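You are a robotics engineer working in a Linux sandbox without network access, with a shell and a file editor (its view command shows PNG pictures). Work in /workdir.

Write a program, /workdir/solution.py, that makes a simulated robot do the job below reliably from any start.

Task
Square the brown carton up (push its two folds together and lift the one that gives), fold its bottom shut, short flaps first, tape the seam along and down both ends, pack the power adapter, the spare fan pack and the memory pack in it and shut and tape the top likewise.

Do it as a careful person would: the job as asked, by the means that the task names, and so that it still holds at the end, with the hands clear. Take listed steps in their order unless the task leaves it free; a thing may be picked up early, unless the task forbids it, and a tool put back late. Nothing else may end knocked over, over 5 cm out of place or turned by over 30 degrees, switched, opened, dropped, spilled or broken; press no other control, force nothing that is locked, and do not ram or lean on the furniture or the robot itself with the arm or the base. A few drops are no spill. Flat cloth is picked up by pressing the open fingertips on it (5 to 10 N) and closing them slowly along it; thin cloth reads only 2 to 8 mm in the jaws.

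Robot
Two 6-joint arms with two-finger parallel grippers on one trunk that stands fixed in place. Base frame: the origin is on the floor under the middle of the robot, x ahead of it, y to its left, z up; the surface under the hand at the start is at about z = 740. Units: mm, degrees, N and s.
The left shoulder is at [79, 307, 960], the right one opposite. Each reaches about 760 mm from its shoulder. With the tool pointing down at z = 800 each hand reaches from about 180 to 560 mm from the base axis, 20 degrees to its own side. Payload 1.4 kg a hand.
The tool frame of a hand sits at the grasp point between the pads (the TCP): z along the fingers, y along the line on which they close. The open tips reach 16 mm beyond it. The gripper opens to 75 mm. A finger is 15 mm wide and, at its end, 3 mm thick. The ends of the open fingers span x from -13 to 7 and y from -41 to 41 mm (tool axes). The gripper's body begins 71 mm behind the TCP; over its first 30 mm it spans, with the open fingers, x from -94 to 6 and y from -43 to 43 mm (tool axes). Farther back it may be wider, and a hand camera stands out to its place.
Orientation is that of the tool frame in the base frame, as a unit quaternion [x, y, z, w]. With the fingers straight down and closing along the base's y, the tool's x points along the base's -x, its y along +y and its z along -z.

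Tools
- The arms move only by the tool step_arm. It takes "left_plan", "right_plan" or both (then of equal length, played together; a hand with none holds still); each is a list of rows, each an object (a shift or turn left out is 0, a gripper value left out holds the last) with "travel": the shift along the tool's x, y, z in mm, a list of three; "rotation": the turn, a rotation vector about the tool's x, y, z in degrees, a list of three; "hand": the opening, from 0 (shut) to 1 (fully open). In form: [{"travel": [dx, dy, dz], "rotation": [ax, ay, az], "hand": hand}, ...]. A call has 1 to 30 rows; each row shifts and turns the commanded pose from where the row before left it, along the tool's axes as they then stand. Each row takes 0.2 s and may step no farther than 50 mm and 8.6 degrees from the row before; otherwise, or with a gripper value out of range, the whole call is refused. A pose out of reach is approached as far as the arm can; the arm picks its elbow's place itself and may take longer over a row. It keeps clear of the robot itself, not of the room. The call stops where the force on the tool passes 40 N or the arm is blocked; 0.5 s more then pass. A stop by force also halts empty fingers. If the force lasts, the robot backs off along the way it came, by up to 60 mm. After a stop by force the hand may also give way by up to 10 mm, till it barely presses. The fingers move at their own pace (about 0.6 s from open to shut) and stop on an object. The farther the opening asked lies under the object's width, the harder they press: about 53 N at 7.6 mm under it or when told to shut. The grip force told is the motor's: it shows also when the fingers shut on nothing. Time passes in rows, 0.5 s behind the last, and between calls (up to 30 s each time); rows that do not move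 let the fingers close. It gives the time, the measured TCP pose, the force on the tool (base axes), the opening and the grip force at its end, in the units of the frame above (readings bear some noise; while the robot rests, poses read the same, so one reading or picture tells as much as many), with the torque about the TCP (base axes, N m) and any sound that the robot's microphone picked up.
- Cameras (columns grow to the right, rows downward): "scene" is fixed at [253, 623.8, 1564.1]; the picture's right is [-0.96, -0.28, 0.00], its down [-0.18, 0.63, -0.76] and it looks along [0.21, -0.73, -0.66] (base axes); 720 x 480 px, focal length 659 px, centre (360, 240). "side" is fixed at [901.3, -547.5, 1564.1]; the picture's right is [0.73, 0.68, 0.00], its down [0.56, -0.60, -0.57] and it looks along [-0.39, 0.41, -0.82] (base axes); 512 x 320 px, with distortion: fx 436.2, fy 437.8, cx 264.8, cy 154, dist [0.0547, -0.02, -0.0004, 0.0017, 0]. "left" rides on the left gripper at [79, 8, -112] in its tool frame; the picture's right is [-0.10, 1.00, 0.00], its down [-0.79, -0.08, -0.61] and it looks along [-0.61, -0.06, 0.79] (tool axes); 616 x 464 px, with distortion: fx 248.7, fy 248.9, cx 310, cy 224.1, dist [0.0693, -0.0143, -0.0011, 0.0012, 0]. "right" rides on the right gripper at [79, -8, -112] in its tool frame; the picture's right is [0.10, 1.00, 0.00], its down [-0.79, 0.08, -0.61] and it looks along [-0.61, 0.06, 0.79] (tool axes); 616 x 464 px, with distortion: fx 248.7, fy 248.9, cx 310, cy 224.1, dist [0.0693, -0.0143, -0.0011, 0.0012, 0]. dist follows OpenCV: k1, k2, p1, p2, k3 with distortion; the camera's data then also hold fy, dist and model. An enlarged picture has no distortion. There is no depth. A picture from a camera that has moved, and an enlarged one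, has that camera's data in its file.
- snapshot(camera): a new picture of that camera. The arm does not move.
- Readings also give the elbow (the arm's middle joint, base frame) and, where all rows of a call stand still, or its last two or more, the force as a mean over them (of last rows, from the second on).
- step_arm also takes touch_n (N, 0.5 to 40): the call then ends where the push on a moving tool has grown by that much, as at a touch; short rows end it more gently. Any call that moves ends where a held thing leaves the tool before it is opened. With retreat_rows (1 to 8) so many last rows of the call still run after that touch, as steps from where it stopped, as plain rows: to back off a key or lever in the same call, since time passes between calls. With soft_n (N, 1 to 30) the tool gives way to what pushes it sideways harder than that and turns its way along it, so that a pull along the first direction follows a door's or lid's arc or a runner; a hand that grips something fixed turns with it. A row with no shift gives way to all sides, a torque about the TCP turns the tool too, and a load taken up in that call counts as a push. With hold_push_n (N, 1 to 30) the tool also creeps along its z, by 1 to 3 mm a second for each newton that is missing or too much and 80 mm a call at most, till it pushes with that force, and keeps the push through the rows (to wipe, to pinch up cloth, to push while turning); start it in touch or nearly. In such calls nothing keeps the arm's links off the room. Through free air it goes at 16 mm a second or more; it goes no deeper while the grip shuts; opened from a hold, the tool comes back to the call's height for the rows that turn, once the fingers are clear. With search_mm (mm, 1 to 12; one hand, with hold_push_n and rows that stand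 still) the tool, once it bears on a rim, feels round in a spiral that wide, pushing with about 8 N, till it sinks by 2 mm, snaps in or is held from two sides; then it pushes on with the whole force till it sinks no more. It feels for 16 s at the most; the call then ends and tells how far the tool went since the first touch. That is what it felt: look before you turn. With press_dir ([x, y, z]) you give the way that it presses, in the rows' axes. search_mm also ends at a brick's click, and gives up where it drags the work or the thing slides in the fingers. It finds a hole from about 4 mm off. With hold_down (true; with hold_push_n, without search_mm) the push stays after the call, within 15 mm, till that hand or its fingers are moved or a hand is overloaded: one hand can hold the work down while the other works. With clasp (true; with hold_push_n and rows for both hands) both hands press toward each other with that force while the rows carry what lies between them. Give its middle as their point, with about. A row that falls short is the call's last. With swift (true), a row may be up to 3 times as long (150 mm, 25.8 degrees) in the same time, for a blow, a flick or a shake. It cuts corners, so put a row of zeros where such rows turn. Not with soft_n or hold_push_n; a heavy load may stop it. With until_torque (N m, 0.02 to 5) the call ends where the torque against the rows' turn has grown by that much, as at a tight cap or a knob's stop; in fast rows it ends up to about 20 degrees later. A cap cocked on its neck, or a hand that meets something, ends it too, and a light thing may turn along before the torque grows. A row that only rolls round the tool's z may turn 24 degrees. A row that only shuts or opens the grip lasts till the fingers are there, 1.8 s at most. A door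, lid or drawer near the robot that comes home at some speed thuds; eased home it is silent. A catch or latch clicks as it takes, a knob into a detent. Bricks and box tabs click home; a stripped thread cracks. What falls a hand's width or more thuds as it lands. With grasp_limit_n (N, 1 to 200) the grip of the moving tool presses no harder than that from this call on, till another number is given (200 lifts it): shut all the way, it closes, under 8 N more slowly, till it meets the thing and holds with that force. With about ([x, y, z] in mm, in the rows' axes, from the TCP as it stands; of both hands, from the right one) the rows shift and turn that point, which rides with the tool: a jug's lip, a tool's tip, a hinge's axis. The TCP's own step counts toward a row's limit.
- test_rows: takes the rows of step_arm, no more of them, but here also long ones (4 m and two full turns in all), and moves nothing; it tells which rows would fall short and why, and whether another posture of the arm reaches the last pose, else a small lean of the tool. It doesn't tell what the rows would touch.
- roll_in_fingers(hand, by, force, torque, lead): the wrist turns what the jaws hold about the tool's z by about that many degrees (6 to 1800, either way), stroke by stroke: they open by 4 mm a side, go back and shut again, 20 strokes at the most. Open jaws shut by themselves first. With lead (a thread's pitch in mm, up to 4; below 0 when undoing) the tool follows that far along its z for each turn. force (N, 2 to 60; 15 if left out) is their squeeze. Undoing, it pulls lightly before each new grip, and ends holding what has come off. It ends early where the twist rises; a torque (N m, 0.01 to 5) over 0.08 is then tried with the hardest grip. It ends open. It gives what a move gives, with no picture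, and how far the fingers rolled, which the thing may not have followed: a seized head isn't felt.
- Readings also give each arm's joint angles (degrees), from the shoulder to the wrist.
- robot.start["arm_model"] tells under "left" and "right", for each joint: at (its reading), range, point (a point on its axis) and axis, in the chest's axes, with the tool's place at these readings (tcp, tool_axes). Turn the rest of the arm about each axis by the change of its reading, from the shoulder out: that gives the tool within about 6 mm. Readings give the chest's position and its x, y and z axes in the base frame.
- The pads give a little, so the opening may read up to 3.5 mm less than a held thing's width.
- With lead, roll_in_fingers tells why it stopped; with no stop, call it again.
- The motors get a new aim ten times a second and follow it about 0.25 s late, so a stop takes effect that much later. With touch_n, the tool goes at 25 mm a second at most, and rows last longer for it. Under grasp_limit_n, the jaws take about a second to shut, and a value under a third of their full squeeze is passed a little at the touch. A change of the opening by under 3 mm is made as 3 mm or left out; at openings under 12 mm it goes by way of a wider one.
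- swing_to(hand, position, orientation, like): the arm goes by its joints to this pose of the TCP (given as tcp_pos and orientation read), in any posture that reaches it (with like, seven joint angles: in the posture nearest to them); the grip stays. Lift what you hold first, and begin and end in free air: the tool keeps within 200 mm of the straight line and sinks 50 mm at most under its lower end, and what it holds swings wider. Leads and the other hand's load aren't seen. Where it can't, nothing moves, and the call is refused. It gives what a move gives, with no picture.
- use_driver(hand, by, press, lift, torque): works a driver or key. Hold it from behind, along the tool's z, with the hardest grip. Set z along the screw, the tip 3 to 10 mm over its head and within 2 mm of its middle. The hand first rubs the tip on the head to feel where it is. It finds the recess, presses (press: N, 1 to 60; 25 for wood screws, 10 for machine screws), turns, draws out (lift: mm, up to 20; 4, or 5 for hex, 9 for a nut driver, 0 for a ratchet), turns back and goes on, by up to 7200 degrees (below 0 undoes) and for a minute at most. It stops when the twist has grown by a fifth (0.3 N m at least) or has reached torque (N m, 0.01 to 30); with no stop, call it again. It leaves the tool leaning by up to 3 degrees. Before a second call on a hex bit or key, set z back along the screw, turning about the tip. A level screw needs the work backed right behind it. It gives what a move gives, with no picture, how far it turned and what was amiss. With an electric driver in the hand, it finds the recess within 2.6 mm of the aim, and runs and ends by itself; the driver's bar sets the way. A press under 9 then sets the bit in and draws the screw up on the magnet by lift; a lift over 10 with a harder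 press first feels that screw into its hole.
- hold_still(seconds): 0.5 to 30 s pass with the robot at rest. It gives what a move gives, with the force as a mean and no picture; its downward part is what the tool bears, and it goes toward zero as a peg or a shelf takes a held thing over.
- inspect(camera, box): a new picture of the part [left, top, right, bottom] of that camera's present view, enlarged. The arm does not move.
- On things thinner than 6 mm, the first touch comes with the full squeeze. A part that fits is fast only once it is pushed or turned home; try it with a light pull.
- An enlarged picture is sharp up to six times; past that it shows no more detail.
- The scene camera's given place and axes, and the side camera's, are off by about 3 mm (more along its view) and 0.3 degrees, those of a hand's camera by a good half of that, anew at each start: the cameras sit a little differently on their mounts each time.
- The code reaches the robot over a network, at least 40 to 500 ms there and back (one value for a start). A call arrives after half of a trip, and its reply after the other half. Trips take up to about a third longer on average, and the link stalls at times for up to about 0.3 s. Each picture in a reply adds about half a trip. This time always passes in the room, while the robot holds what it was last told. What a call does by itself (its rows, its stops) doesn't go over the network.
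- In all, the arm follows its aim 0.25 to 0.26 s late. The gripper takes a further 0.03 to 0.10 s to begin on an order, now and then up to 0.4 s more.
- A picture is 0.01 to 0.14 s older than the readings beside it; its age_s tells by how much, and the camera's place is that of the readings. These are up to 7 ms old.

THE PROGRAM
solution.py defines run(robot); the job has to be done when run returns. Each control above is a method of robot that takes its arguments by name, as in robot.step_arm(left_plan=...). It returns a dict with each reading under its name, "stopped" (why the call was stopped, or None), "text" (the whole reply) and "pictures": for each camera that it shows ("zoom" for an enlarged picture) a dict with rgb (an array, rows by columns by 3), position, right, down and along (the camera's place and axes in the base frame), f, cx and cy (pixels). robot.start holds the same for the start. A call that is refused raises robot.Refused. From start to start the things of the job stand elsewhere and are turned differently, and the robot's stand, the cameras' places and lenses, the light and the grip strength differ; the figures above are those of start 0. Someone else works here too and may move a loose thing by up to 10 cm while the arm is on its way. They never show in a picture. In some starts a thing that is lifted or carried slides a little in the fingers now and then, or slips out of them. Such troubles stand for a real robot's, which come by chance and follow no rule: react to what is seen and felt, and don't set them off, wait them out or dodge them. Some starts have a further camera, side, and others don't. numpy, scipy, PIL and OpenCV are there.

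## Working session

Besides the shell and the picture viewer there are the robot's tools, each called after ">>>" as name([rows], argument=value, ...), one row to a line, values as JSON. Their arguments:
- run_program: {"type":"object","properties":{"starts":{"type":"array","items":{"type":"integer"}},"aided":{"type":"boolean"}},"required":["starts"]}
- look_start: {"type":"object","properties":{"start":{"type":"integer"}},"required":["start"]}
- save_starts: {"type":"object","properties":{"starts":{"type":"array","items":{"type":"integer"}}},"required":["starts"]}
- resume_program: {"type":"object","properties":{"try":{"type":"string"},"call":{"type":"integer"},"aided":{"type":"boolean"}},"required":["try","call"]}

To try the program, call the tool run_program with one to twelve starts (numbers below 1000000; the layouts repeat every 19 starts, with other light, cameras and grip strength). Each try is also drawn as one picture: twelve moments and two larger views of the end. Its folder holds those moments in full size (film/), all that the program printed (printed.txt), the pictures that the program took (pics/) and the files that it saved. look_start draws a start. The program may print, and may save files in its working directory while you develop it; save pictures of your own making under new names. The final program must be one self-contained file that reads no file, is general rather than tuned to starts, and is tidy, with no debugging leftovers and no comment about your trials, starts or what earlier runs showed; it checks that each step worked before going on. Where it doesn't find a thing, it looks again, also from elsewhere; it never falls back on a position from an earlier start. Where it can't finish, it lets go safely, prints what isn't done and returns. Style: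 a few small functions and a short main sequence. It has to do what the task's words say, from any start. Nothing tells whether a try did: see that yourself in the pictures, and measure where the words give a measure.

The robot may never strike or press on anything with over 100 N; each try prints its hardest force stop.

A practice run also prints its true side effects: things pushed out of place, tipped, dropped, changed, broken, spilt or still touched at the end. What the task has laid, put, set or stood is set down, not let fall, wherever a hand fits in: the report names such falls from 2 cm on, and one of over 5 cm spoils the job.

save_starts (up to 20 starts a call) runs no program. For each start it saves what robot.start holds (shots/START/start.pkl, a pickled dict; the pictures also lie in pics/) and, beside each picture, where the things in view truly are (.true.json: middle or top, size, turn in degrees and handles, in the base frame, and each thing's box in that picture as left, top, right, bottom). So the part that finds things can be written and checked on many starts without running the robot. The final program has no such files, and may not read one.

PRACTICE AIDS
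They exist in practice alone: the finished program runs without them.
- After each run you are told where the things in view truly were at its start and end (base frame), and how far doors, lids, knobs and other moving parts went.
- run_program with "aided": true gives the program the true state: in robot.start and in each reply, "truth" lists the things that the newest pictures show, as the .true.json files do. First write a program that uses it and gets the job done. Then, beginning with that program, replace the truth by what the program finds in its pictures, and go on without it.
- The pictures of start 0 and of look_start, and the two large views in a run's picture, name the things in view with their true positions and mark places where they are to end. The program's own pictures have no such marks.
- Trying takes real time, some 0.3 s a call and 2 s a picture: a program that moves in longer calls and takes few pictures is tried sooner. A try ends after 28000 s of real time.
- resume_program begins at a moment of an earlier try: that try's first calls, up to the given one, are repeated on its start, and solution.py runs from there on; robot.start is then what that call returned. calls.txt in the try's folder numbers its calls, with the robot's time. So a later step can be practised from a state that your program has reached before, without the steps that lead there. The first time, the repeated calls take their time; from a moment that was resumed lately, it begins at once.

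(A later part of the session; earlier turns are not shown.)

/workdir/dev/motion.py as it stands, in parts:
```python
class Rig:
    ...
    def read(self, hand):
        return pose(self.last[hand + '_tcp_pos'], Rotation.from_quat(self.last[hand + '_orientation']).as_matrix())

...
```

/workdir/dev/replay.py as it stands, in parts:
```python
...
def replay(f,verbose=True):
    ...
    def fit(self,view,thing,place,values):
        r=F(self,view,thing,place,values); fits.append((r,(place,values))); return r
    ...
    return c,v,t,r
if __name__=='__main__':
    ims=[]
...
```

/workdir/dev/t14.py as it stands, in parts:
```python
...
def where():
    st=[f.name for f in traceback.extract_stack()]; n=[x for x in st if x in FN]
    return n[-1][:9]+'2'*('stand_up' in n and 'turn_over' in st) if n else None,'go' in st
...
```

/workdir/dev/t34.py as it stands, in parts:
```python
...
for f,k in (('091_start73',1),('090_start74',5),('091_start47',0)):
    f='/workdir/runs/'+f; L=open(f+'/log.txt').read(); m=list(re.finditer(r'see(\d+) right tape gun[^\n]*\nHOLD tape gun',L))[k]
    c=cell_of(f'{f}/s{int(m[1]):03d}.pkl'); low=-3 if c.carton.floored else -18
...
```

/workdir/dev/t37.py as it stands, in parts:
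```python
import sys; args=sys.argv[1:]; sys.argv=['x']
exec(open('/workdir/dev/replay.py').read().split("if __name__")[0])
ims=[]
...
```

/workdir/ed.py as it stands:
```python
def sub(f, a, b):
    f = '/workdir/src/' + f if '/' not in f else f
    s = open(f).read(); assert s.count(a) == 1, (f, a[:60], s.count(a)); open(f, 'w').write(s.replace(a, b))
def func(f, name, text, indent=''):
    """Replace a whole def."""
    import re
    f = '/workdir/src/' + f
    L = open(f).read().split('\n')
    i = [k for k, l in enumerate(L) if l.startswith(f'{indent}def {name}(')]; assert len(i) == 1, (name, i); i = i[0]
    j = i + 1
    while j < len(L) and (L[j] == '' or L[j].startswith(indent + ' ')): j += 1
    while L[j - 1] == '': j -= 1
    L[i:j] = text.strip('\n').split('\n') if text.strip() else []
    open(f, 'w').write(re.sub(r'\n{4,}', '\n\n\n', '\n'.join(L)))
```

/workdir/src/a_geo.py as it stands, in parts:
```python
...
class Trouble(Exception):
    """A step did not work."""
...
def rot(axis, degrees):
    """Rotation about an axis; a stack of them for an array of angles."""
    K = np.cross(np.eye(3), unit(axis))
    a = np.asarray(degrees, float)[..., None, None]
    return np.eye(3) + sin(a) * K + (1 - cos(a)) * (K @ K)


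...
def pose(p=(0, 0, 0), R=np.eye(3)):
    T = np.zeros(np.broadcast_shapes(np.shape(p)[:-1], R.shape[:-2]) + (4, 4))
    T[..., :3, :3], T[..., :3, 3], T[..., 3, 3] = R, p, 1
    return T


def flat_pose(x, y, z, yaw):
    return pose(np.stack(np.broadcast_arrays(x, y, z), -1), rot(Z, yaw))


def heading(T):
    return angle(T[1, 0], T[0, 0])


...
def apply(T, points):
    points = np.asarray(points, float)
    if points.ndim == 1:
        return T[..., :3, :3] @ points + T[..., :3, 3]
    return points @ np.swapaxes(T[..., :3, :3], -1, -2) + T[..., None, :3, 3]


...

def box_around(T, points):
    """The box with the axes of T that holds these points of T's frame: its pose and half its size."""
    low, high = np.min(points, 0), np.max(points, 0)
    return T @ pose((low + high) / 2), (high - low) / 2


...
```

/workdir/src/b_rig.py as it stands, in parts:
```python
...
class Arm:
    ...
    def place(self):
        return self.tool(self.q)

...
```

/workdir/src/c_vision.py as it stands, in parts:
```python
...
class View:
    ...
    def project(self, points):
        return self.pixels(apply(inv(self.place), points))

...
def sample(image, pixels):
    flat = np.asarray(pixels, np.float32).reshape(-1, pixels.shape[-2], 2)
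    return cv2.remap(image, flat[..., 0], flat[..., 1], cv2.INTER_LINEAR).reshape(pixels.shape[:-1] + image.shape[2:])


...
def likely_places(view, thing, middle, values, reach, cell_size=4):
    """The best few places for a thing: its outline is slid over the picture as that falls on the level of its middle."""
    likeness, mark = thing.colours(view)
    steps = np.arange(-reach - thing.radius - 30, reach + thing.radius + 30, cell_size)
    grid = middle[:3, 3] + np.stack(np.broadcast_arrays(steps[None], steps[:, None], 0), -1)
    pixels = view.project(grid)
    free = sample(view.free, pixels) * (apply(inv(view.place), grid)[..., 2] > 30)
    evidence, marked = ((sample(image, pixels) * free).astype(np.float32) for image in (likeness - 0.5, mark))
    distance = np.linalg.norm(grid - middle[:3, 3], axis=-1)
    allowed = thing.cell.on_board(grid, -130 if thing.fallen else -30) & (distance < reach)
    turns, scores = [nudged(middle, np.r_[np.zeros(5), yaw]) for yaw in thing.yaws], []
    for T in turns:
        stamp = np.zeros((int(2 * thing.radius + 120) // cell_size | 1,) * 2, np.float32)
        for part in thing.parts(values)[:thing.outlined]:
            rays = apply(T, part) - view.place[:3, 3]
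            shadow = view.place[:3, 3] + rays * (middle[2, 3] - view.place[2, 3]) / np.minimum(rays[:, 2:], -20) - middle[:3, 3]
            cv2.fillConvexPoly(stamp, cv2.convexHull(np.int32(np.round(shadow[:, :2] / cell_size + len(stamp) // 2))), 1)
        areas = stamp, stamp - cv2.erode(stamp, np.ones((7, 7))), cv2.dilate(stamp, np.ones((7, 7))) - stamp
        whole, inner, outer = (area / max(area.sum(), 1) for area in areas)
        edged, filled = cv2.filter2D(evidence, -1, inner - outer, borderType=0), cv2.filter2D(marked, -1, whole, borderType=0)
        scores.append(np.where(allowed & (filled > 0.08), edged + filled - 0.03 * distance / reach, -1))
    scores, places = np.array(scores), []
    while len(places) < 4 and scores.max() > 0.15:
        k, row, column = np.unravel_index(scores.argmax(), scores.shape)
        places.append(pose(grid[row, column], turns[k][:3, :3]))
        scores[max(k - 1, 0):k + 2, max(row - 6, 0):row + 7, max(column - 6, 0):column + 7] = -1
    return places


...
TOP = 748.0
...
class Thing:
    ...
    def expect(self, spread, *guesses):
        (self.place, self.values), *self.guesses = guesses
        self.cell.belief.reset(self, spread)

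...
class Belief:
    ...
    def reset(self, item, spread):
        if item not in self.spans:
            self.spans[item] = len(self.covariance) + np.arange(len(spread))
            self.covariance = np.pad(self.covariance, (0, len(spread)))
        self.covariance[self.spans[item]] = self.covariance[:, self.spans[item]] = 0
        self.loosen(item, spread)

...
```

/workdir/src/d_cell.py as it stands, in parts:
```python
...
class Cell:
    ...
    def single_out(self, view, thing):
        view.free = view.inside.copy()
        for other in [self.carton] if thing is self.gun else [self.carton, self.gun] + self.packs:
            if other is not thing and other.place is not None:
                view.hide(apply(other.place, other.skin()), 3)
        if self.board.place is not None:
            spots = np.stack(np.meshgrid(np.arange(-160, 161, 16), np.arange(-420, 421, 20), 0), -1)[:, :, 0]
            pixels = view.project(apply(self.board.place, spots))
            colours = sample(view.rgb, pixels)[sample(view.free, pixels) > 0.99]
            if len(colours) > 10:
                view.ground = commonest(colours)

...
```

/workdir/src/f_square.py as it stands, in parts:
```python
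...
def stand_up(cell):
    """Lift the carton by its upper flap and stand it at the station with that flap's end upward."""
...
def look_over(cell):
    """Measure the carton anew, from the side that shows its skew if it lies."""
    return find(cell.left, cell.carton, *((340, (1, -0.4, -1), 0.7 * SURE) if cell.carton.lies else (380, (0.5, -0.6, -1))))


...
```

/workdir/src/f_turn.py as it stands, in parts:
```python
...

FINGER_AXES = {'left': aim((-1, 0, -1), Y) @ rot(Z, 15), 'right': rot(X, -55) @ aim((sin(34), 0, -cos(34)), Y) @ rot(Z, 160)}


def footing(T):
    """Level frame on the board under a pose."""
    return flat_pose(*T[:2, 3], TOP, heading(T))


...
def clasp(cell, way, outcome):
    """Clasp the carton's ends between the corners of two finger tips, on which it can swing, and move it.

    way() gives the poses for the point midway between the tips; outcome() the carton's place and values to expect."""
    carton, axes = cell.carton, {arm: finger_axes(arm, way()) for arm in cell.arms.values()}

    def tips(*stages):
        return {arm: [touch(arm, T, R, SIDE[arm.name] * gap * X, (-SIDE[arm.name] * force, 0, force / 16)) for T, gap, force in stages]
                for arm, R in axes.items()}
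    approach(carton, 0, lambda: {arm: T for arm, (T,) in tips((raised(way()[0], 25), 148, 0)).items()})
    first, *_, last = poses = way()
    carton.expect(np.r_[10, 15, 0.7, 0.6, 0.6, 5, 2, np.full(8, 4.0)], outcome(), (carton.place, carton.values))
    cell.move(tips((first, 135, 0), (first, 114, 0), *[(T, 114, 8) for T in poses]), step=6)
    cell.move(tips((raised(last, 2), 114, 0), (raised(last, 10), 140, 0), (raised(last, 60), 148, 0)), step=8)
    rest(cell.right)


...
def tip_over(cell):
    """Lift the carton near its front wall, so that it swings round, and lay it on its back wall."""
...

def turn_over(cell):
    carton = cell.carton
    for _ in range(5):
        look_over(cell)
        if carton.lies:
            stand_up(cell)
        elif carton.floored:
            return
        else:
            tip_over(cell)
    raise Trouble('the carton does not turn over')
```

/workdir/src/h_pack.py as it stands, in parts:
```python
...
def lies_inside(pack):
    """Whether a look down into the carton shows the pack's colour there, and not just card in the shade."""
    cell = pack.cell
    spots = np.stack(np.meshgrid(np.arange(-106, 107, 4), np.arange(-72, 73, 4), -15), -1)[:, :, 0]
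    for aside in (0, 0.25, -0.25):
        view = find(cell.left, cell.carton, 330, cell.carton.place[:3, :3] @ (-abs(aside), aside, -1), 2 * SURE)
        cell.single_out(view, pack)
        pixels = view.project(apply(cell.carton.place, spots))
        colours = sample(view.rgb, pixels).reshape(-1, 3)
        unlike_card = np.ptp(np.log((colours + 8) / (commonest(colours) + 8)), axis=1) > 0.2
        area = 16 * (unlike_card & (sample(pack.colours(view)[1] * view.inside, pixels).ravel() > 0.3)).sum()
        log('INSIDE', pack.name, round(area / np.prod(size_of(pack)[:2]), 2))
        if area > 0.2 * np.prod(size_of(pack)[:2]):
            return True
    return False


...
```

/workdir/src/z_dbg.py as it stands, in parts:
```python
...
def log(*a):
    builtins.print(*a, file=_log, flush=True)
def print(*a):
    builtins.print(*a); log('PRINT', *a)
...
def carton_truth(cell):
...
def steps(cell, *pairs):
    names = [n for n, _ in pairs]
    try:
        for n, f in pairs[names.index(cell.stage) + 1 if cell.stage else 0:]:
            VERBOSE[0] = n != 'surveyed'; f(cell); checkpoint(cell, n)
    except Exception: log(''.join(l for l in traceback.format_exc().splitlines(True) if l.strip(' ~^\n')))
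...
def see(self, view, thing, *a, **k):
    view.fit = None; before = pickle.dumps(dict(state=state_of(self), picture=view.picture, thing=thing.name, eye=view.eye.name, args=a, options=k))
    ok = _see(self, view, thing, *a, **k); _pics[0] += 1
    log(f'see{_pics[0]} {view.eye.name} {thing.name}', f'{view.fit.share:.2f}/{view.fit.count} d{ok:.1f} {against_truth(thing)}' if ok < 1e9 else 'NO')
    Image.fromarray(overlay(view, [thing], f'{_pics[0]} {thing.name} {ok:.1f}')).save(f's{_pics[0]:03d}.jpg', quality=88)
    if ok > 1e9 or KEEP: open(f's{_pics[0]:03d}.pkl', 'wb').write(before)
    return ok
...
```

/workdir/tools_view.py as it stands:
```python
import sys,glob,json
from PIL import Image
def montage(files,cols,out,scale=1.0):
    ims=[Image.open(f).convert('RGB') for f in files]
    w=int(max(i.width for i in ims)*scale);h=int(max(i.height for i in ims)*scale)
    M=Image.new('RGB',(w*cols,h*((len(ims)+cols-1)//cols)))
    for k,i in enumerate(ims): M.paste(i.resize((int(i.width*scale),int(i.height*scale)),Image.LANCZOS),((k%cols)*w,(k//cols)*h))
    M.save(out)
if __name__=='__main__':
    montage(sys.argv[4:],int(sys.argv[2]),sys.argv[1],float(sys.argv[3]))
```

```bash
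cd /workdir && cat > dev/t38.py <<'E'
"""standing or lying, on saved views of the floored open carton"""
import sys; args=sys.argv[1:]; sys.argv=['x']
exec(open('/workdir/dev/replay.py').read().split("if __name__")[0])
out=[]
for run in args:
  for dname in sorted(glob.glob(f'/workdir/runs/{run}*')):
    L=open(dname+'/log.txt').read()
    if 'CHECKPOINT taped ' not in L: continue
    part=L.split('CHECKPOINT taped ')[1].split('CHECKPOINT pack1')[0]
    for n in re.findall(r'see(\d+) left carton [01]',part)[:12]:
        f=f'{dname}/s{int(n):03d}.pkl'
        if not os.path.exists(f): continue
        try: c,v,C,r=replay(f,False)
        except Exception as e: print('skip',e); break
        if not C.floored or c.left.held: continue
        t=carton_truth(c)
        lies=C.lies if t is None else abs(t[0][2,2])<.5
        x,y,_=apply(C.place,37*Z); T=flat_pose(x+3,y-4,TOP,heading(C.place)+2); vals=np.r_[0,C.values[1:]]
        c.belief.reset(C,np.r_[20,20,3,1,1,10,2,np.full(8,4.0)]); c.single_out(v,C)
        fs=[c.belief.fit(v,C,P,vals) for P in (T@pose((0,0,47)),T@pose((0,-37,78.5),rot(X,-90)))]
        s=[a.share**3*a.count for a in fs]
        good,bad=(s[1],s[0]) if lies else s
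        out.append((lies,good,bad))
        print(os.path.basename(dname),n,'lies' if lies else 'stands',' '.join(f'{a.share:.2f}/{a.count}' for a in fs),f'{bad/max(good,1):.2f}','<<<' if bad>good else '',flush=True)
o=np.array(out)
for k in (0,1): m=o[o[:,0]==k]; print(k,len(m),np.percentile(m[:,2]/np.maximum(m[:,1],1),[10,50,75,90,100])*100)
E
(OMP_NUM_THREADS=1 python3 dev/t38.py 096 092 > /tmp/t38a.txt &  OMP_NUM_THREADS=1 python3 dev/t38.py 091 090 089 > /tmp/t38b.txt; wait); grep -c . /tmp/t38?.txt; grep -h '<<<' /tmp/t38?.txt; tail -n2 /tmp/t38?.txt
```

```text
/tmp/t38a.txt:93
/tmp/t38b.txt:107
096_start108 80 lies 0.82/102 0.79/99 1.13 <<<
096_start109 86 lies 0.81/47 0.80/45 1.07 <<<
096_start112 72 lies 0.70/92 0.70/90 1.02 <<<
092_start101 106 lies 0.88/132 0.85/128 1.13 <<<
092_start101 111 stands 0.88/102 0.88/104 1.03 <<<
091_start47 89 lies 0.86/113 0.84/109 1.10 <<<
091_start73 104 lies 0.99/133 0.98/131 1.04 <<<
091_start74 80 lies 0.60/86 0.53/75 1.66 <<<
091_start75 109 stands 0.99/125 0.98/128 1.00 <<<
090_start73 107 lies 0.84/113 0.85/111 1.00 <<<
090_start74 81 lies 0.58/83 0.55/76 1.28 <<<
089_start69 81 lies 0.88/116 0.87/113 1.06 <<<
==> /tmp/t38a.txt <==
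0 41 [ 22.4  36.2  57.1  75.  102.7]
1 50 [ 28.2  68.9  82.3  98.7 113.1]

==> /tmp/t38b.txt <==
0 56 [ 19.   41.1  54.6  65.5 100.1]
1 49 [ 28.3  63.4  82.8 101.1 165.8]
```

```bash
cd /workdir && python3 - <<'E'
import subprocess
f=['096_start108/s080','096_start112/s072','091_start74/s080','090_start74/s081','092_start101/s106','091_start73/s104','092_start101/s111','091_start75/s109','096_start111/s105']
subprocess.run(['python3','tools_view.py','v/a.png','3','0.8']+['runs/'+x+'.jpg' for x in f])
E
```

```text
(no output)
```

View /workdir/v/a.png

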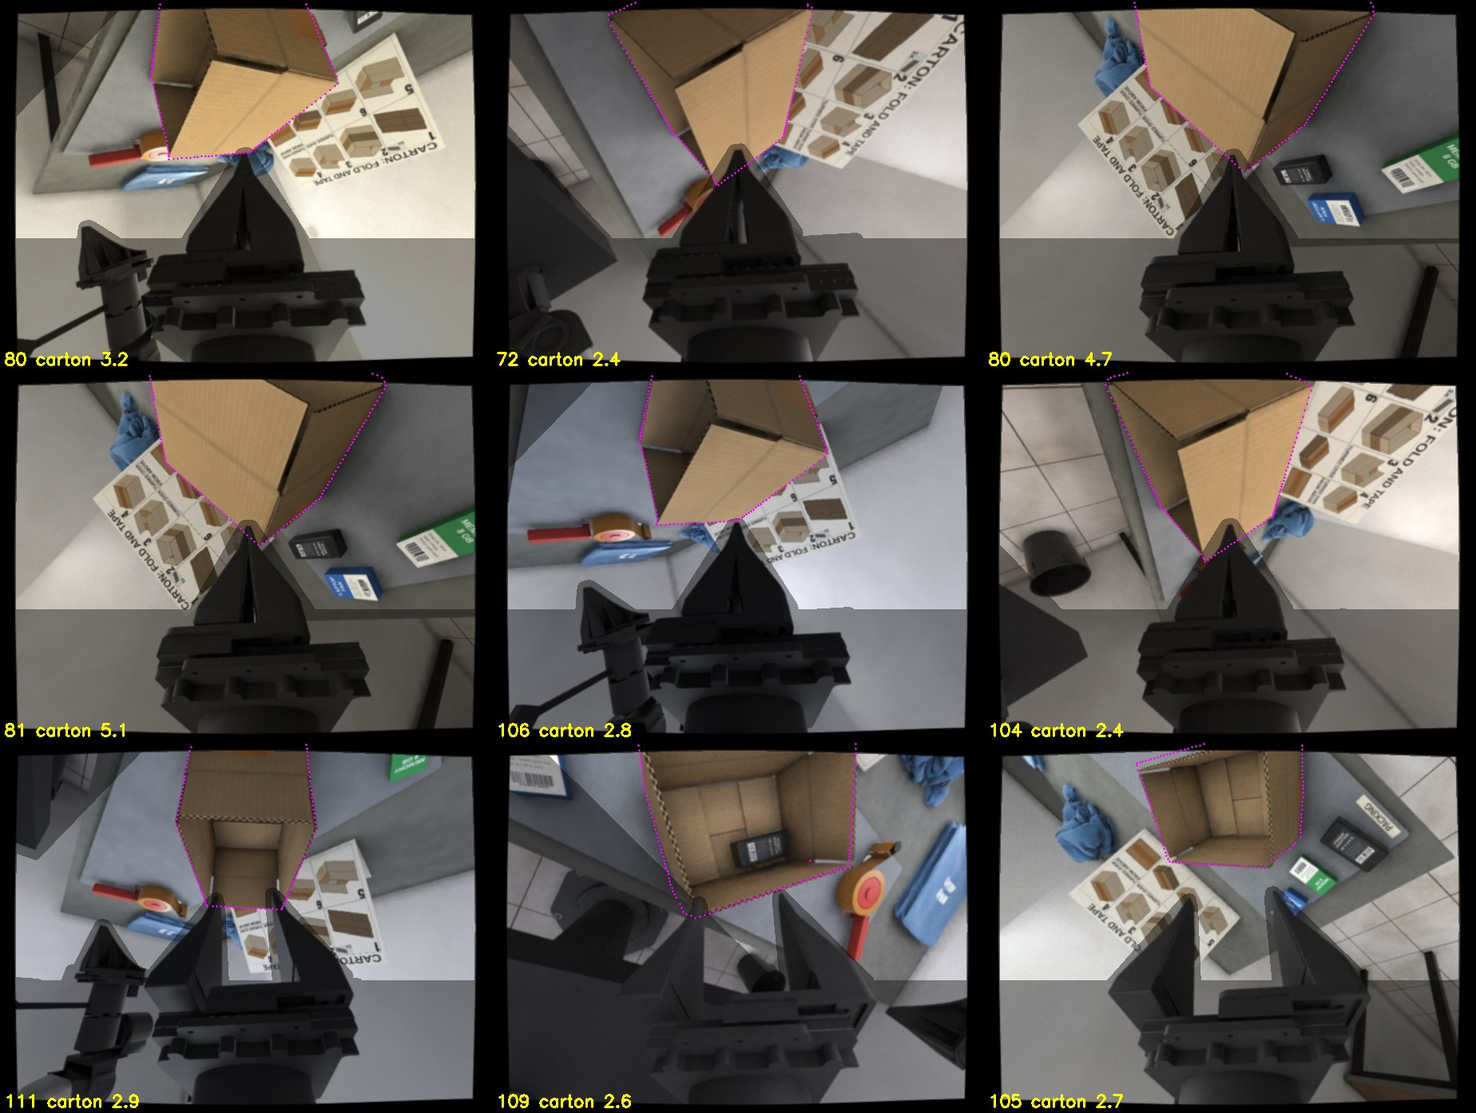

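```bash
cd /workdir && cat > dev/t39.py <<'E'
"""unevenness of the top of the half-shut carton"""
import sys; args=sys.argv[1:]; sys.argv=['x']
exec(open('/workdir/dev/replay.py').read().split("if __name__")[0])
out=[]
for run in args:
  for dname in sorted(glob.glob(f'/workdir/runs/{run}*')):
    L=open(dname+'/log.txt').read()
    if 'CHECKPOINT taped ' not in L: continue
    part=L.split('CHECKPOINT taped ')[1].split('CHECKPOINT pack1')[0]
    for n,eye in re.findall(r'see(\d+) (left) carton [01]',part)[:12]:
        f=f'{dname}/s{int(n):03d}.pkl'
        if not os.path.exists(f): continue
        try: c,v,C,r=replay(f,False)
        except Exception as e: print('skip',e); break
        if c.left.held: continue
        t=carton_truth(c)
        lies=C.lies if t is None else abs(t[0][2,2])<.5
        kind='lies' if lies else 'open' if C.floored else 'shut'
        box,half=C.box(); x,y,z=box[:3,3]
        spots=np.stack(np.meshgrid(np.arange(-80,81,8),np.arange(-52,53,8),0),-1)[:,:,0]
        px=v.project(apply(flat_pose(x,y,TOP+162,heading(C.place)),spots))
        ok=sample(v.inside,px)>0.99
        if ok.mean()<.3: continue
        b=np.log(sample(v.rgb,px)[ok].sum(1)+8)
        q=np.percentile(b,[5,10,25,75,90,95])
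        spots2=sample(v.rgb,px).sum(-1); g=np.abs(np.diff(np.log(spots2+8),axis=0))[ok[1:]&ok[:-1]]; g2=np.abs(np.diff(np.log(spots2+8),axis=1))[ok[:,1:]&ok[:,:-1]]
        print(os.path.basename(dname),n,kind,f'{ok.mean():.2f} {q[4]-q[1]:.3f} {q[3]-q[2]:.3f} {np.r_[g,g2].mean():.3f} {np.exp(np.median(b))/v.ground.sum():.2f} {r:.1f}',flush=True)
E
(OMP_NUM_THREADS=1 python3 dev/t39.py 096 092 086 > /tmp/t39a.txt &  OMP_NUM_THREADS=1 python3 dev/t39.py 091 090 089 081 > /tmp/t39b.txt; wait); python3 - <<'E'
import numpy as np
R=[l.split() for f in 'ab' for l in open(f'/tmp/t39{f}.txt') if not l.startswith('skip')]
for k in ('lies','shut','open'):
    m=np.array([[float(x) for x in r[3:8]] for r in R if r[2]==k]); print(k,len(m)); print(np.percentile(m,[0,3,10,50,90,97,100],axis=0).T.round(3))
print([r for r in R if r[2]=='lies' and float(r[4])>0.15]); print([r for r in R if r[2]=='open' and float(r[4])<0.3])
E
```

```text
lies 134
[[0.65  0.68  0.693 0.87  1.    1.    1.   ]
 [0.035 0.043 0.046 0.068 0.193 0.244 0.331]
 [0.019 0.022 0.024 0.037 0.089 0.114 0.169]
 [0.008 0.008 0.01  0.013 0.034 0.054 0.063]
 [1.    1.02  1.03  1.07  1.28  3.471 4.02 ]]
shut 45
[[0.4   0.703 1.    1.    1.    1.    1.   ]
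 [0.131 0.157 0.186 0.261 0.346 0.372 0.469]
 [0.074 0.079 0.11  0.174 0.235 0.274 0.353]
 [0.013 0.014 0.016 0.021 0.026 0.032 0.04 ]
 [1.02  1.023 1.03  1.05  1.476 2.223 2.44 ]]
open 125
[[0.66  0.807 0.834 0.98  1.    1.    1.   ]
 [0.204 0.426 0.469 0.571 0.925 1.121 1.231]
 [0.074 0.219 0.237 0.283 0.405 0.479 0.54 ]
 [0.056 0.068 0.078 0.096 0.147 0.169 0.188]
 [0.48  0.514 0.654 0.92  0.99  1.02  1.1  ]]
[['096_start105', '82', 'lies', '0.69', '0.163', '0.085', '0.034', '1.21', '2.4'], ['096_start108', '84', 'lies', '0.70', '0.161', '0.104', '0.026', '1.10', '2.4'], ['096_start109', '91', 'lies', '0.71', '0.171', '0.090', '0.026', '1.18', '2.6'], ['096_start112', '74', 'lies', '0.70', '0.199', '0.114', '0.037', '1.12', '2.5'], ['096_start113', '81', 'lies', '0.74', '0.167', '0.105', '0.024', '1.17', '3.5'], ['092_start101', '108', 'lies', '0.69', '0.213', '0.053', '0.037', '1.17', '2.0'], ['092_start103', '93', 'lies', '0.68', '0.331', '0.117', '0.063', '1.25', '2.3'], ['092_start104', '99', 'lies', '0.70', '0.235', '0.071', '0.040', '1.15', '2.0'], ['092_start106', '114', 'lies', '0.72', '0.220', '0.157', '0.021', '1.11', '3.7'], ['086_start40', '92', 'lies', '0.72', '0.162', '0.099', '0.016', '1.22', '6.3'], ['086_start45', '94', 'lies', '0.75', '0.159', '0.086', '0.024', '1.20', '3.5'], ['086_start8', '93', 'lies', '0.68', '0.244', '0.044', '0.054', '1.18', '2.9'], ['091_start47', '91', 'lies', '0.65', '0.233', '0.060', '0.040', '3.65', '5.7'], ['091_start73', '106', 'lies', '0.75', '0.170', '0.110', '0.032', '3.37', '2.5'], ['091_start74', '85', 'lies', '0.71', '0.187', '0.083', '0.047', '1.21', '6.2'], ['091_start76', '110', 'lies', '0.69', '0.250', '0.169', '0.040', '1.15', '2.3'], ['090_start73', '111', 'lies', '0.73', '0.159', '0.100', '0.026', '3.30', '2.3'],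 ['090_start74', '86', 'lies', '0.75', '0.221', '0.093', '0.059', '1.19', '5.9'], ['089_start47', '83', 'lies', '0.68', '0.278', '0.077', '0.057', '3.60', '6.0'], ['089_start57', '111', 'lies', '0.72', '0.198', '0.097', '0.038', '3.12', '6.0'], ['089_start69', '85', 'lies', '0.71', '0.196', '0.123', '0.034', '1.13', '2.4'], ['081_start44', '86', 'lies', '0.66', '0.205', '0.057', '0.044', '1.14', '1.9'], ['081_start47', '78', 'lies', '0.69', '0.273', '0.082', '0.057', '3.47', '6.0'], ['081_start48', '88', 'lies', '0.70', '0.160', '0.105', '0.029', '1.13', '2.8']]
[['096_start111', '97', 'open', '0.66', '0.204', '0.092', '0.115', '0.61', '8.0'], ['096_start111', '108', 'open', '0.71', '0.240', '0.074', '0.120', '0.63', '7.0']]
```

```bash
cd /workdir && python3 - <<'E'
s=open('dev/t39.py').read()
a=s.index("        b=np.log(")
s=s[:a]+'''        if np.linalg.norm(v.place[:3,3]-box[:3,3])<230 or ok.mean()<.76: continue
        T=np.where(ok[...,None],np.log(sample(v.rgb,px)+8),np.nan)
        rough=np.nanmean(np.abs(np.diff(T,axis=0)))+np.nanmean(np.abs(np.diff(T,axis=1)))
        rough1=np.nanmean(np.abs(np.diff(T,axis=1)))
        strip=np.linalg.norm(np.nanmedian(T[5:9],(0,1))-np.nanmedian(T[[0,1,-2,-1]],(0,1)))
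        print(os.path.basename(dname),n,kind,f'{ok.mean():.2f} {rough:.3f} {rough1:.3f} {strip:.3f} {r:.1f}',flush=True)
'''
open('dev/t39.py','w').write(s)
E
(OMP_NUM_THREADS=1 python3 dev/t39.py 096 092 086 > /tmp/t39a.txt &  OMP_NUM_THREADS=1 python3 dev/t39.py 091 090 089 081 > /tmp/t39b.txt; wait); python3 - <<'E'
import numpy as np
R=[l.split() for f in 'ab' for l in open(f'/tmp/t39{f}.txt') if not l.startswith('skip')]
for k in ('lies','shut','open'):
    m=np.array([[float(x) for x in r[3:7]] for r in R if r[2]==k]); print(k,len(m)); print(np.percentile(m,[0,3,10,50,90,97,100],axis=0).T.round(3))
E
```

```text
lies 91
[[0.83  0.837 0.85  0.97  1.    1.    1.   ]
 [0.016 0.016 0.017 0.024 0.03  0.033 0.039]
 [0.006 0.006 0.007 0.008 0.011 0.012 0.014]
 [0.001 0.002 0.003 0.014 0.031 0.035 0.039]]
shut 42
[[1.    1.    1.    1.    1.    1.    1.   ]
 [0.028 0.029 0.033 0.043 0.053 0.054 0.061]
 [0.007 0.008 0.009 0.01  0.013 0.013 0.014]
 [0.136 0.145 0.187 0.318 0.446 0.475 0.523]]
open 123
[[0.8   0.827 0.842 0.98  1.    1.    1.   ]
 [0.108 0.127 0.145 0.176 0.273 0.307 0.343]
 [0.033 0.04  0.049 0.076 0.122 0.13  0.143]
 [0.017 0.036 0.079 0.254 0.348 0.504 0.562]]
```

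```bash
cd /workdir && python3 - <<'E'
exec(open('ed.py').read())
sub('a_geo.py','''def box_around(T, points):''','''def lattice(xs, ys, z):
    return np.stack(np.meshgrid(xs, ys, z), -1)[:, :, 0]


def box_around(T, points):''')
sub('d_cell.py','''            spots = np.stack(np.meshgrid(np.arange(-160, 161, 16), np.arange(-420, 421, 20), 0), -1)[:, :, 0]
            pixels = view.project(apply(self.board.place, spots))
''','''            pixels = view.project(apply(self.board.place, lattice(range(-160, 161, 16), range(-420, 421, 20), 0)))
''')
sub('h_pack.py','''    cell = pack.cell
    spots = np.stack(np.meshgrid(np.arange(-106, 107, 4), np.arange(-72, 73, 4), -15), -1)[:, :, 0]
''','''    cell, spots = pack.cell, lattice(range(-106, 107, 4), range(-72, 73, 4), -15)
''')
sub('c_vision.py','''    grid = middle[:3, 3] + np.stack(np.broadcast_arrays(steps[None], steps[:, None], 0), -1)''','''    grid = middle[:3, 3] + lattice(steps, steps, 0)''')
func('f_turn.py','turn_over','''
def upper_side(view, ground):
    """What the half-shut carton over this ground has on top: the uneven shade of its mouth, its tape, or a plain wall."""
    pixels = view.project(apply(ground, lattice(range(-80, 81, 8), range(-52, 53, 8), 162)))
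    tints = np.ma.masked_where(np.dstack([sample(view.inside, pixels) < 0.99] * 3), np.log(sample(view.rgb, pixels) + 8))
    if sum(np.abs(np.diff(tints, axis=k)).mean() for k in (0, 1)) > 0.085:
        return 'mouth'
    return 'tape' if np.linalg.norm(tints[5:9].mean((0, 1)) - tints[[0, 1, -2, -1]].mean((0, 1))) > 0.08 else 'wall'


def turn_over(cell):
    """Tip the carton over and stand it on its taped bottom. As its outline is much the same every way up, its top has to tell."""
    carton = cell.carton
    for _ in range(7):
        view, ground = look_over(cell), footing(carton.box()[0])
        side = upper_side(view, ground)
        log('SIDE', side)
        if side != ('wall' if carton.lies else 'mouth' if carton.floored else 'tape'):
            carton.expect(TURNED, (ground @ WAYS_UP[side][0], np.r_[0, np.repeat(WAYS_UP[side][1], 4)]))
        elif side == 'tape':
            tip_over(cell)
        elif side == 'wall':
            stand_up(cell)
        else:
            return
    raise Trouble('the carton does not turn over')
''')
sub('f_turn.py','''rot(Z, 160)}
''','''rot(Z, 160)}
WAYS_UP = {'tape': (pose((0, 0, 121)), (90, 0)), 'wall': (pose((0, -37, 78.5), rot(X, -90)), (0, 90)), 'mouth': (pose((0, 0, 47)), (0, 90))}
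TURNED = np.r_[10, 15, 0.7, 0.6, 0.6, 5, 2, np.full(8, 4.0)]
''')
sub('f_turn.py','''carton.expect(np.r_[10, 15, 0.7, 0.6, 0.6, 5, 2, np.full(8, 4.0)], outcome()''','''carton.expect(TURNED, outcome()''')
s=open('dev/t39.py').read()
a=s.index("        T=np.where(")
s=s[:a]+'''        side=upper_side(v,footing(C.box()[0]))
        print(os.path.basename(dname),n,kind,side,flush=True)
'''
open('dev/t40.py','w').write(s.replace(" or ok.mean()<.76",""))
E
(OMP_NUM_THREADS=1 python3 dev/t40.py 096 092 086 > /tmp/t39a.txt &  OMP_NUM_THREADS=1 python3 dev/t40.py 091 090 089 081 > /tmp/t39b.txt; wait); cat /tmp/t39?.txt | cut -d' ' -f3,4 | sort | uniq -c;  grep -hE "lies (mouth|tape)|open (tape|wall)|shut (wall|mouth)" /tmp/t39?.txt; awk '/CHECKPOINT standing/{p=1} /CHECKPOINT shut /{p=0} p' runs/096_start107/log.txt | cut -c1-150 | head -60
```

```text
      8 lies mouth
      8 lies tape
    118 lies wall
    125 open mouth
     45 shut tape
096_start109 91 lies tape
092_start100 99 lies tape
092_start102 95 lies tape
092_start103 93 lies mouth
092_start106 114 lies tape
086_start45 94 lies tape
086_start8 93 lies mouth
091_start47 91 lies mouth
091_start74 85 lies mouth
091_start76 110 lies tape
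090_start74 86 lies mouth
090_start75 92 lies tape
089_start47 83 lies mouth
081_start44 86 lies mouth
081_start47 78 lies mouth
081_start49 98 lies tape
CHECKPOINT standing 95 t 191.6
see56 scene carton 0.97/200 d3.5 err 4,0,-1,0 T 3,0,0,0,-2 E 3,-1,0,1,-1
see57 right carton 0.94/222 d2.0 err 4,-1,-1,0 T 3,0,0,0,-2 E 3,-1,0,1,-1
[101] r 136,16,108 F-1,0,2 | 418,-109,869 y133 t0 3,0,0,0,-2
[102] r 86,11,63 F4,1,9 | 426,-117,869 y133 t0 4,53,0,0,-2
[103] r 127,8,156 F0,0,-1 | 434,-131,869 y135 t0 4,25,0,-1,-2
see58 scene carton 0.98/196 d3.5 err 2,0,-1,0 T 4,25,0,-1,-2 E 3,25,0,0,-2
see59 right carton 0.90/119 d2.9 err 3,-1,-1,0 T 4,25,0,-1,-2 E 4,24,0,0,-1
see60 scene carton 0.98/195 d3.0 err 3,-1,-1,0 T 4,25,0,-1,-2 E 4,24,0,0,-2
see61 right carton 0.90/148 d2.1 err 3,-1,0,0 T 4,25,0,-1,-2 E 4,24,0,0,-2
[110] r 142,21,102 F0,-1,1 w75 | 434,-131,869 y135 t0 4,25,0,-1,-2
[111] r 97,21,25 F1,4,3 w75 | 434,-131,869 y134 t0 2,111,0,-2,-1
[112] r 95,20,6 F1,0,3 w75 | 434,-131,869 y134 t0 2,126,0,-2,-1
[113] r 90,19,0 F1,3,3 w44 | 433,-129,869 y135 t0 1,137,0,-2,-1
[114] r 108,19,-2 F-1,-1,3 w9 | 437,-133,869 y135 t0 1,172,0,-2,-1
[115] r 97,21,7 F-1,1,-1 w75 | 437,-133,869 y135 t0 1,127,0,-2,-1
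[116] r 101,22,151 F0,3,-2 w75 | 437,-132,869 y135 t0 1,94,0,-2,-1
see62 scene carton 0.98/165 d3.6 err 3,-1,-1,0 T 1,94,0,-2,-1 E 2,92,0,0,-1
see63 right carton 0.95/212 d2.1 err 3,-1,-1,0 T 1,94,0,-2,-1 E 2,92,0,-2,-2
[120] r -144,16,104 F2,5,-2 | 437,-132,869 y135 t0 1,94,0,-2,-1
[121] r -94,12,64 F-2,3,7 | 428,-121,869 y134 t0 3,94,46,-2,-1
[122] r -134,10,155 F-2,-4,2 | 417,-111,869 y134 t0 2,94,20,-2,-2
see64 left carton 0.89/190 d2.1 err 0,-3,0,-1 T 2,94,20,-2,-2 E 2,93,21,-2,-1
see65 scene carton 0.98/179 d3.1 err 3,-1,0,0 T 2,94,20,-2,-2 E 2,93,21,-1,-1
see66 right carton 0.91/221 d2.0 err 3,-1,0,0 T 2,94,20,-2,-2 E 2,93,21,-2,-1
[128] r -98,-21,111 F0,2,-2 | 417,-111,869 y134 t0 2,94,20,-2,-2
[129] r -117,-22,44 F-2,1,6 | 386,-79,869 y135 t0 3,94,21,-1,-2
[131] l 13,101,129 F2,-1,0 | 386,-79,869 y135 t0 3,94,21,-1,-2
[133] l 17,93,107 F10,4,17 | 407,-64,868 y134 t1 -2,94,23,2,-1
TROUBLE a long flap does not go down < fold_long fold_long_flaps shut_flaps doing steps
PRINT Trouble: a long flap does not go down.
[134] l 17,88,167 F2,0,-1 | 404,-53,870 y129 t2 3,94,22,1,-1
[135] r -119,0,120 F-1,0,-1 | 397,-57,869 y129 t0 3,93,20,1,-1
see67 left carton 0.87/186 d2.2 err 0,-5,0,-1 T 3,93,20,1,-1 E 2,93,22,2,-2
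see68 scene carton 0.96/45 d4.8 err 2,-3,0,0 T 3,93,20,1,-1 E 2,93,22,2,-2
see69 left carton 1.00/46 d4.7 err 2,-3,0,0 T 3,93,20,1,-1 E 2,93,22,2,-1
see70 right carton 0.99/146 d2.8 err 2,-1,-1,0 T 3,93,20,1,-1 E 3,93,21,1,-1
[150] l 111,-3,-22 F9,-1,1 r -117,-1,-20 F-6,0,0 | 421,-115,869 y133 t0 3,93,20,1,?
[151] l 146,3,33 F0,0,0 r -149,0,29 F0,1,0 | 421,-115,869 y133 t0 3,93,20,1,-1
see71 left carton 0.92/188 d2.6 err 2,-2,0,0 T 3,93,20,1,-1 E 3,93,22,2,-1
see72 scene carton 0.98/208 d2.9 err 2,-2,0,0 T 3,93,20,1,-1 E 2,93,21,2,-1
see73 right carton 0.91/174 d2.3 err 2,-1,0,0 T 3,93,20,1,-1 E 2,93,21,2,-1
[163] r 139,14,108 F1,4,-1 | 421,-115,869 y133 t0 3,93,20,1,-1
[164] r 49,15,38 F-1,-1,2 | 421,-115,869 y133 t0 3,97,20,1,-1
[165] r 103,14,156 F-1,-3,2 | 421,-115,869 y133 t0 3,94,20,1,-1
see74 scene carton 0.97/207 d3.2 err 2,-1,0,0 T 3,94,20,1,-1 E 2,93,21,1,-2
see75 right carton 0.92/136 d2.9 err 2,-1,0,0 T 3,94,20,1,-1 E 2,93,21,2,-2
[169] r 145,21,103 F0,-3,2 w75 | 421,-115,869 y133 t0 3,94,20,1,-1
[170] r 96,21,21 F0,-2,2 w75 | 421,-115,869 y133 t0 3,112,20,1,-1
[171] r 95,19,-1 F0,2,0 w75 | 421,-115,869 y133 t0 3,130,20,1,-1
[172] r 90,20,-2 F1,4,-1 w43 | 419,-113,869 y132 t0 2,139,20,1,-1
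[173] r 108,20,-4 F0,0,1 w10 | 424,-116,869 y133 t0 1,172,20,1,-1
[174] r 97,22,6 F0,0,0 w75 | 424,-116,869 y133 t0 1,128,20,1,-1
[175] r 101,21,151 F0,1,-1 w75 | 424,-114,869 y133 t0 2,98,20,1,-1
see76 scene carton 0.98/186 d3.3 err 2,-1,0,0 T 2,98,20,1,-1 E 1,92,21,1,-2
see77 right carton 0.91/211 d2.0 err 2,-2,0,0 T 2,98,20,1,-1 E 2,92,21,1,-2
[179] r -140,15,106 F2,5,-2 | 424,-114,869 y133 t0 2,98,20,1,-1
[180] r -96,11,61 F-3,0,7 | 413,-101,869 y131 t0 3,98,45,1,-2
[181] r -142,13,155 F-1,-2,1 | 401,-89,869 y131 t0 3,98,22,1,-2
see78 left carton NO
```

```bash
cd /workdir && awk '/CHECKPOINT standing/{p=1} /CHECKPOINT shut /{p=0} p' runs/096_start107/log.txt | cut -c1-150 | tail -n +61; echo; python3 - <<'E'
import re,glob
# end of the short folds: the line after the one at (+-140, 15, 105)
for d in sorted(glob.glob('/workdir/runs/09[0-6]*'))+sorted(glob.glob('/workdir/runs/08[69]*')):
    try: L=[l for l in open(d+'/log.txt') if l.startswith('[')]
    except: continue
    o=[]
    for a,b,c in zip(L,L[1:],L[2:]):
        m=re.match(r'\[\d+\] r (-?\d+),(-?\d+),(-?\d+) F\S+ \|',a)
        if m and 128<abs(int(m[1]))<152 and 5<int(m[2])<25 and 95<int(m[3])<115:
            n=re.match(r'\[\d+\] r (\S+) F\S+ \|(.*)',b)
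            if n:
                t0,t1,t2=[x.split('|')[1].split()[-1].split(',') if x.split('|')[1].strip() else ['?']*5 for x in (a,b,c)]
                k=1 if int(m[1])>0 else 2
                o.append(f"{n[1].split(',')[0]},{n[1].split(',')[2]}:s{t0[0]}>{t2[0]} f{t1[k]}>{t2[k]}")
    print(d[-12:],' | '.join(o))
E
```

```text
see79 left carton 0.93/121 d3.3 err 4,-6,0,-1 T 3,98,22,1,-2 E 3,92,25,1,-1
see80 scene carton 0.97/171 d3.1 err 2,-2,0,-1 T 3,98,22,1,-2 E 2,92,25,1,-2
see81 right carton 0.91/204 d2.3 err 2,-3,0,-1 T 3,98,22,1,-2 E 2,92,25,1,-2
[189] r -101,-21,113 F-2,-2,2 | 401,-89,869 y131 t0 3,98,22,1,-2
[190] r -65,-20,41 F-1,0,5 | 401,-88,869 y131 t0 2,98,95,1,-2
[192] l 56,102,128 F0,0,1 | 401,-88,869 y131 t0 2,98,95,1,-2
[194] l 52,23,49 F-1,0,7 | 402,-86,869 y131 t0 2,98,96,90,-2
[195] r -62,32,48 F-1,-2,9 | 401,-87,869 y131 t0 2,98,90,90,-2
[196] l 94,40,155 F-2,0,0 | 401,-87,869 y131 t0 2,98,90,90,-2
[198] l 44,-101,128 F0,-1,0 | 402,-87,869 y131 t0 2,98,90,90,-2
[200] l 51,-23,48 F1,0,8 | 400,-89,869 y131 t0 2,98,90,90,90
[201] l 89,-43,155 F-2,0,1 | 400,-89,869 y131 t0 2,98,90,90,49
[202] r -63,50,145 F-1,-2,0 | 400,-89,869 y131 t0 2,98,89,53,48
see82 left carton 0.96/152 d2.6 err 2,-6,0,0 T 2,98,89,53,48 E 2,92,85,52,48
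STATE err 2,-6,0,0 T 2,98,89,53,48 E 2,92,85,52,48

/090_start47 92,62:s4>4 f49>23 | 80,56:s4>2 f71>35 | -59,43:s2>2 f93>46
/090_start71 66,54:s5>3 f77>38 | -65,47:s2>2 f85>42 | 59,51:s-1>-1 f81>40 | -65,44:s-1>-1 f89>44
/090_start72 71,62:s6>4 f68>34 | -62,45:s1>0 f89>45 | 58,50:s0>0 f84>43 | -60,48:s0>0 f85>43
/090_start73 90,65:s4>5 f50>23 | 97,60:s5>3 f46>23 | -62,51:s3>2 f85>44
/090_start74 80,63:s6>3 f58>28 | -60,45:s2>1 f89>44 | -61,48:s0>0 f85>42
/090_start75 87,61:s7>5 f54>26 | 75,52:s5>3 f75>37 | -62,44:s2>2 f88>44 | 61,47:s0>0 f84>42 | -60,48:s0>0 f82>40
/091_start47 70,48:s5>1 f87>44 | -62,43:s2>2 f94>47 | 60,45:s-2>-2 f89>45 | -63,47:s-2>-2 f86>43
/091_start73 90,66:s6>6 f46>22 | 98,60:s6>4 f42>23 | -68,51:s3>3 f83>41 | 66,47:s-2>-2 f88>44 | -62,44:s-2>-2 f92>46
/091_start74 71,62:s6>3 f65>32 | -62,47:s2>0 f86>43 | 59,52:s0>0 f79>40 | -63,48:s0>0 f84>42
/091_start75 78,61:s5>1 f61>30 | -59,44:s1>1 f88>44 | 63,47:s0>0 f84>42 | -60,47:s0>0 f83>41
/091_start76 90,64:s6>6 f46>21 | 97,57:s6>6 f46>22 | 93,62:s11>6 f45>23 | -62,45:s1>0 f90>44 | 66,51:s-1>-1 f80>39 | -61,47:s-1>-1 f85>42
/091_start77 75,63:s5>4 f62>30 | -60,47:s2>2 f86>43 | 64,61:s-1>-1 f70>35 | -60,47:s-1>-1 f86>43
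092_start100 79,58:s?>? f?>? | -62,43:s?>? f?>? | 62,47:s?>? f?>? | -60,46:s?>? f?>?
092_start101 81,62:s?>? f?>? | -61,46:s?>? f?>? | 60,45:s?>? f?>? | -63,47:s?>? f?>?
092_start102 79,62:s?>? f?>? | 83,63:s?>? f?>? | -61,49:s?>? f?>? | 105,98:s?>? f?>? | 115,108:s?>? f?>? | 116,108:s?>? f?>? | 106,103:s?>? f?>? | -107,103:s?>? f?>? | 112,110:s?>? f?>? | 114,102:s?>? f?>? | -107,102:s?>? f?>? | -103,102:s?>? f?>? | -107,101:s?>? f?>? | -106,102:s?>? f?>? | -105,102:s?>? f?>? | -108,103:s?>? f?>? | -107,102:s?>? f?>? | -106,104:s?>? f?>?
092_start103 86,66:s?>? f?>? | 80,63:s?>? f?>? | -61,47:s?>? f?>? | 62,50:s?>? f?>? | -60,49:s?>? f?>?
092_start104 86,68:s?>? f?>? | 76,62:s?>? f?>? | -58,43:s?>? f?>? | 62,50:s?>? f?>? | -62,49:s?>? f?>?
092_start105 62,49:s?>? f?>? | -65,62:s?>? f?>? | 61,61:s?>? f?>?
092_start106 88,67:s?>? f?>? | 76,58:s?>? f?>? | 83,61:s?>? f?>? | 64,51:s?>? f?>? | -62,47:s?>? f?>? | 62,47:s?>? f?>? | -63,49:s?>? f?>?
092_start111 68,52:s?>? f?>? | -59,47:s?>? f?>?
s/093_start0 
s/094_start0 
095_start102 124,97:s-1>-1 f2>2 | 122,98:s-1>-1 f2>1 | 59,48:s-1>-1 f85>42 | -65,49:s-1>-1 f84>42
096_start105 65,46:s4>2 f89>44 | -69,45:s1>0 f90>45 | 58,49:s0>0 f85>42 | -65,49:s0>0 f83>41
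096_start107 86,63:s3>4 f53>25 | -94,64:s1>2 f46>20 | 49,38:s3>3 f97>94 | -96,61:s2>3 f45>22 | 120,102:s-2>-2 f2>1 | 55,47:s-2>-2 f86>43 | -68,47:s-2>-2 f85>42
096_start108 84,62:s6>3 f55>26 | 66,47:s3>2 f84>42 | -60,44:s2>2 f89>43 | 59,46:s-1>-1 f85>42 | -62,46:s-1>-1 f85>42
096_start109 94,62:s4>6 f46>21 | -95,62:s1>2 f46>20 | 64,64:s-3>-3 f65>32 | -70,51:s-3>-3 f81>40
096_start110 87,62:s5>4 f59>28 | -78,56:s2>3 f71>34 | 68,65:s-2>-2 f66>33 | -66,47:s-2>-2 f86>43
096_start111 95,60:s5>4 f44>19 | -90,61:s3>3 f48>22
096_start112 63,52:s4>3 f82>41 | -67,45:s2>1 f90>45 | 63,62:s-2>-2 f69>34 | -66,49:s-2>-2 f84>42
096_start113 86,63:s7>5 f52>24 | 78,60:s5>4 f64>31 | -83,59:s2>2 f57>26 | 64,63:s-2>-2 f66>33 | -65,49:s-2>-2 f81>40
/086_start13 70,56:s5>3 f73>36 | -62,46:s2>1 f88>44 | -60,46:s0>0 f88>43
/086_start40 91,66:s9>6 f48>23 | 81,60:s6>2 f65>32 | -66,50:s0>2 f83>41 | 62,45:s0>0 f88>44
/086_start41 82,64:s8>5 f56>27 | 70,53:s5>3 f78>38 | 65,46:s0>0 f85>42
/086_start45 95,61:s15>5 f47>21 | 70,49:s5>2 f84>42 | -69,49:s1>2 f82>40 | 62,47:s0>0 f87>44 | -61,46:s0>0 f86>43
/086_start47 
s/086_start8 63,55:s4>3 f76>38 | -61,47:s1>1 f86>43 | 59,47:s0>0 f85>43 | -61,46:s0>0 f87>43
/089_start47 68,50:s4>3 f84>42 | -64,42:s2>2 f94>47
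/089_start57 79,63:s6>4 f58>28 | -61,43:s1>1 f90>45 | 61,47:s0>0 f84>42 | -59,48:s0>0 f83>41
/089_start58 76,62:s6>3 f60>29 | -62,50:s2>2 f81>40 | 65,61:s-1>-1 f67>34 | -62,46:s-1>-1 f85>42
/089_start61 88,65:s9>4 f48>22 | -64,44:s2>2 f89>45 | 64,63:s-1>-1 f65>33 | -61,46:s-1>-1 f86>43
/089_start62 76,62:s5>3 f62>30 | -66,45:s2>1 f88>44 | 61,51:s0>0 f81>41 | -62,47:s0>0 f84>42
/089_start69 -66,46:s1>2 f89>45 | -67,47:s-2>-2 f86>43
```

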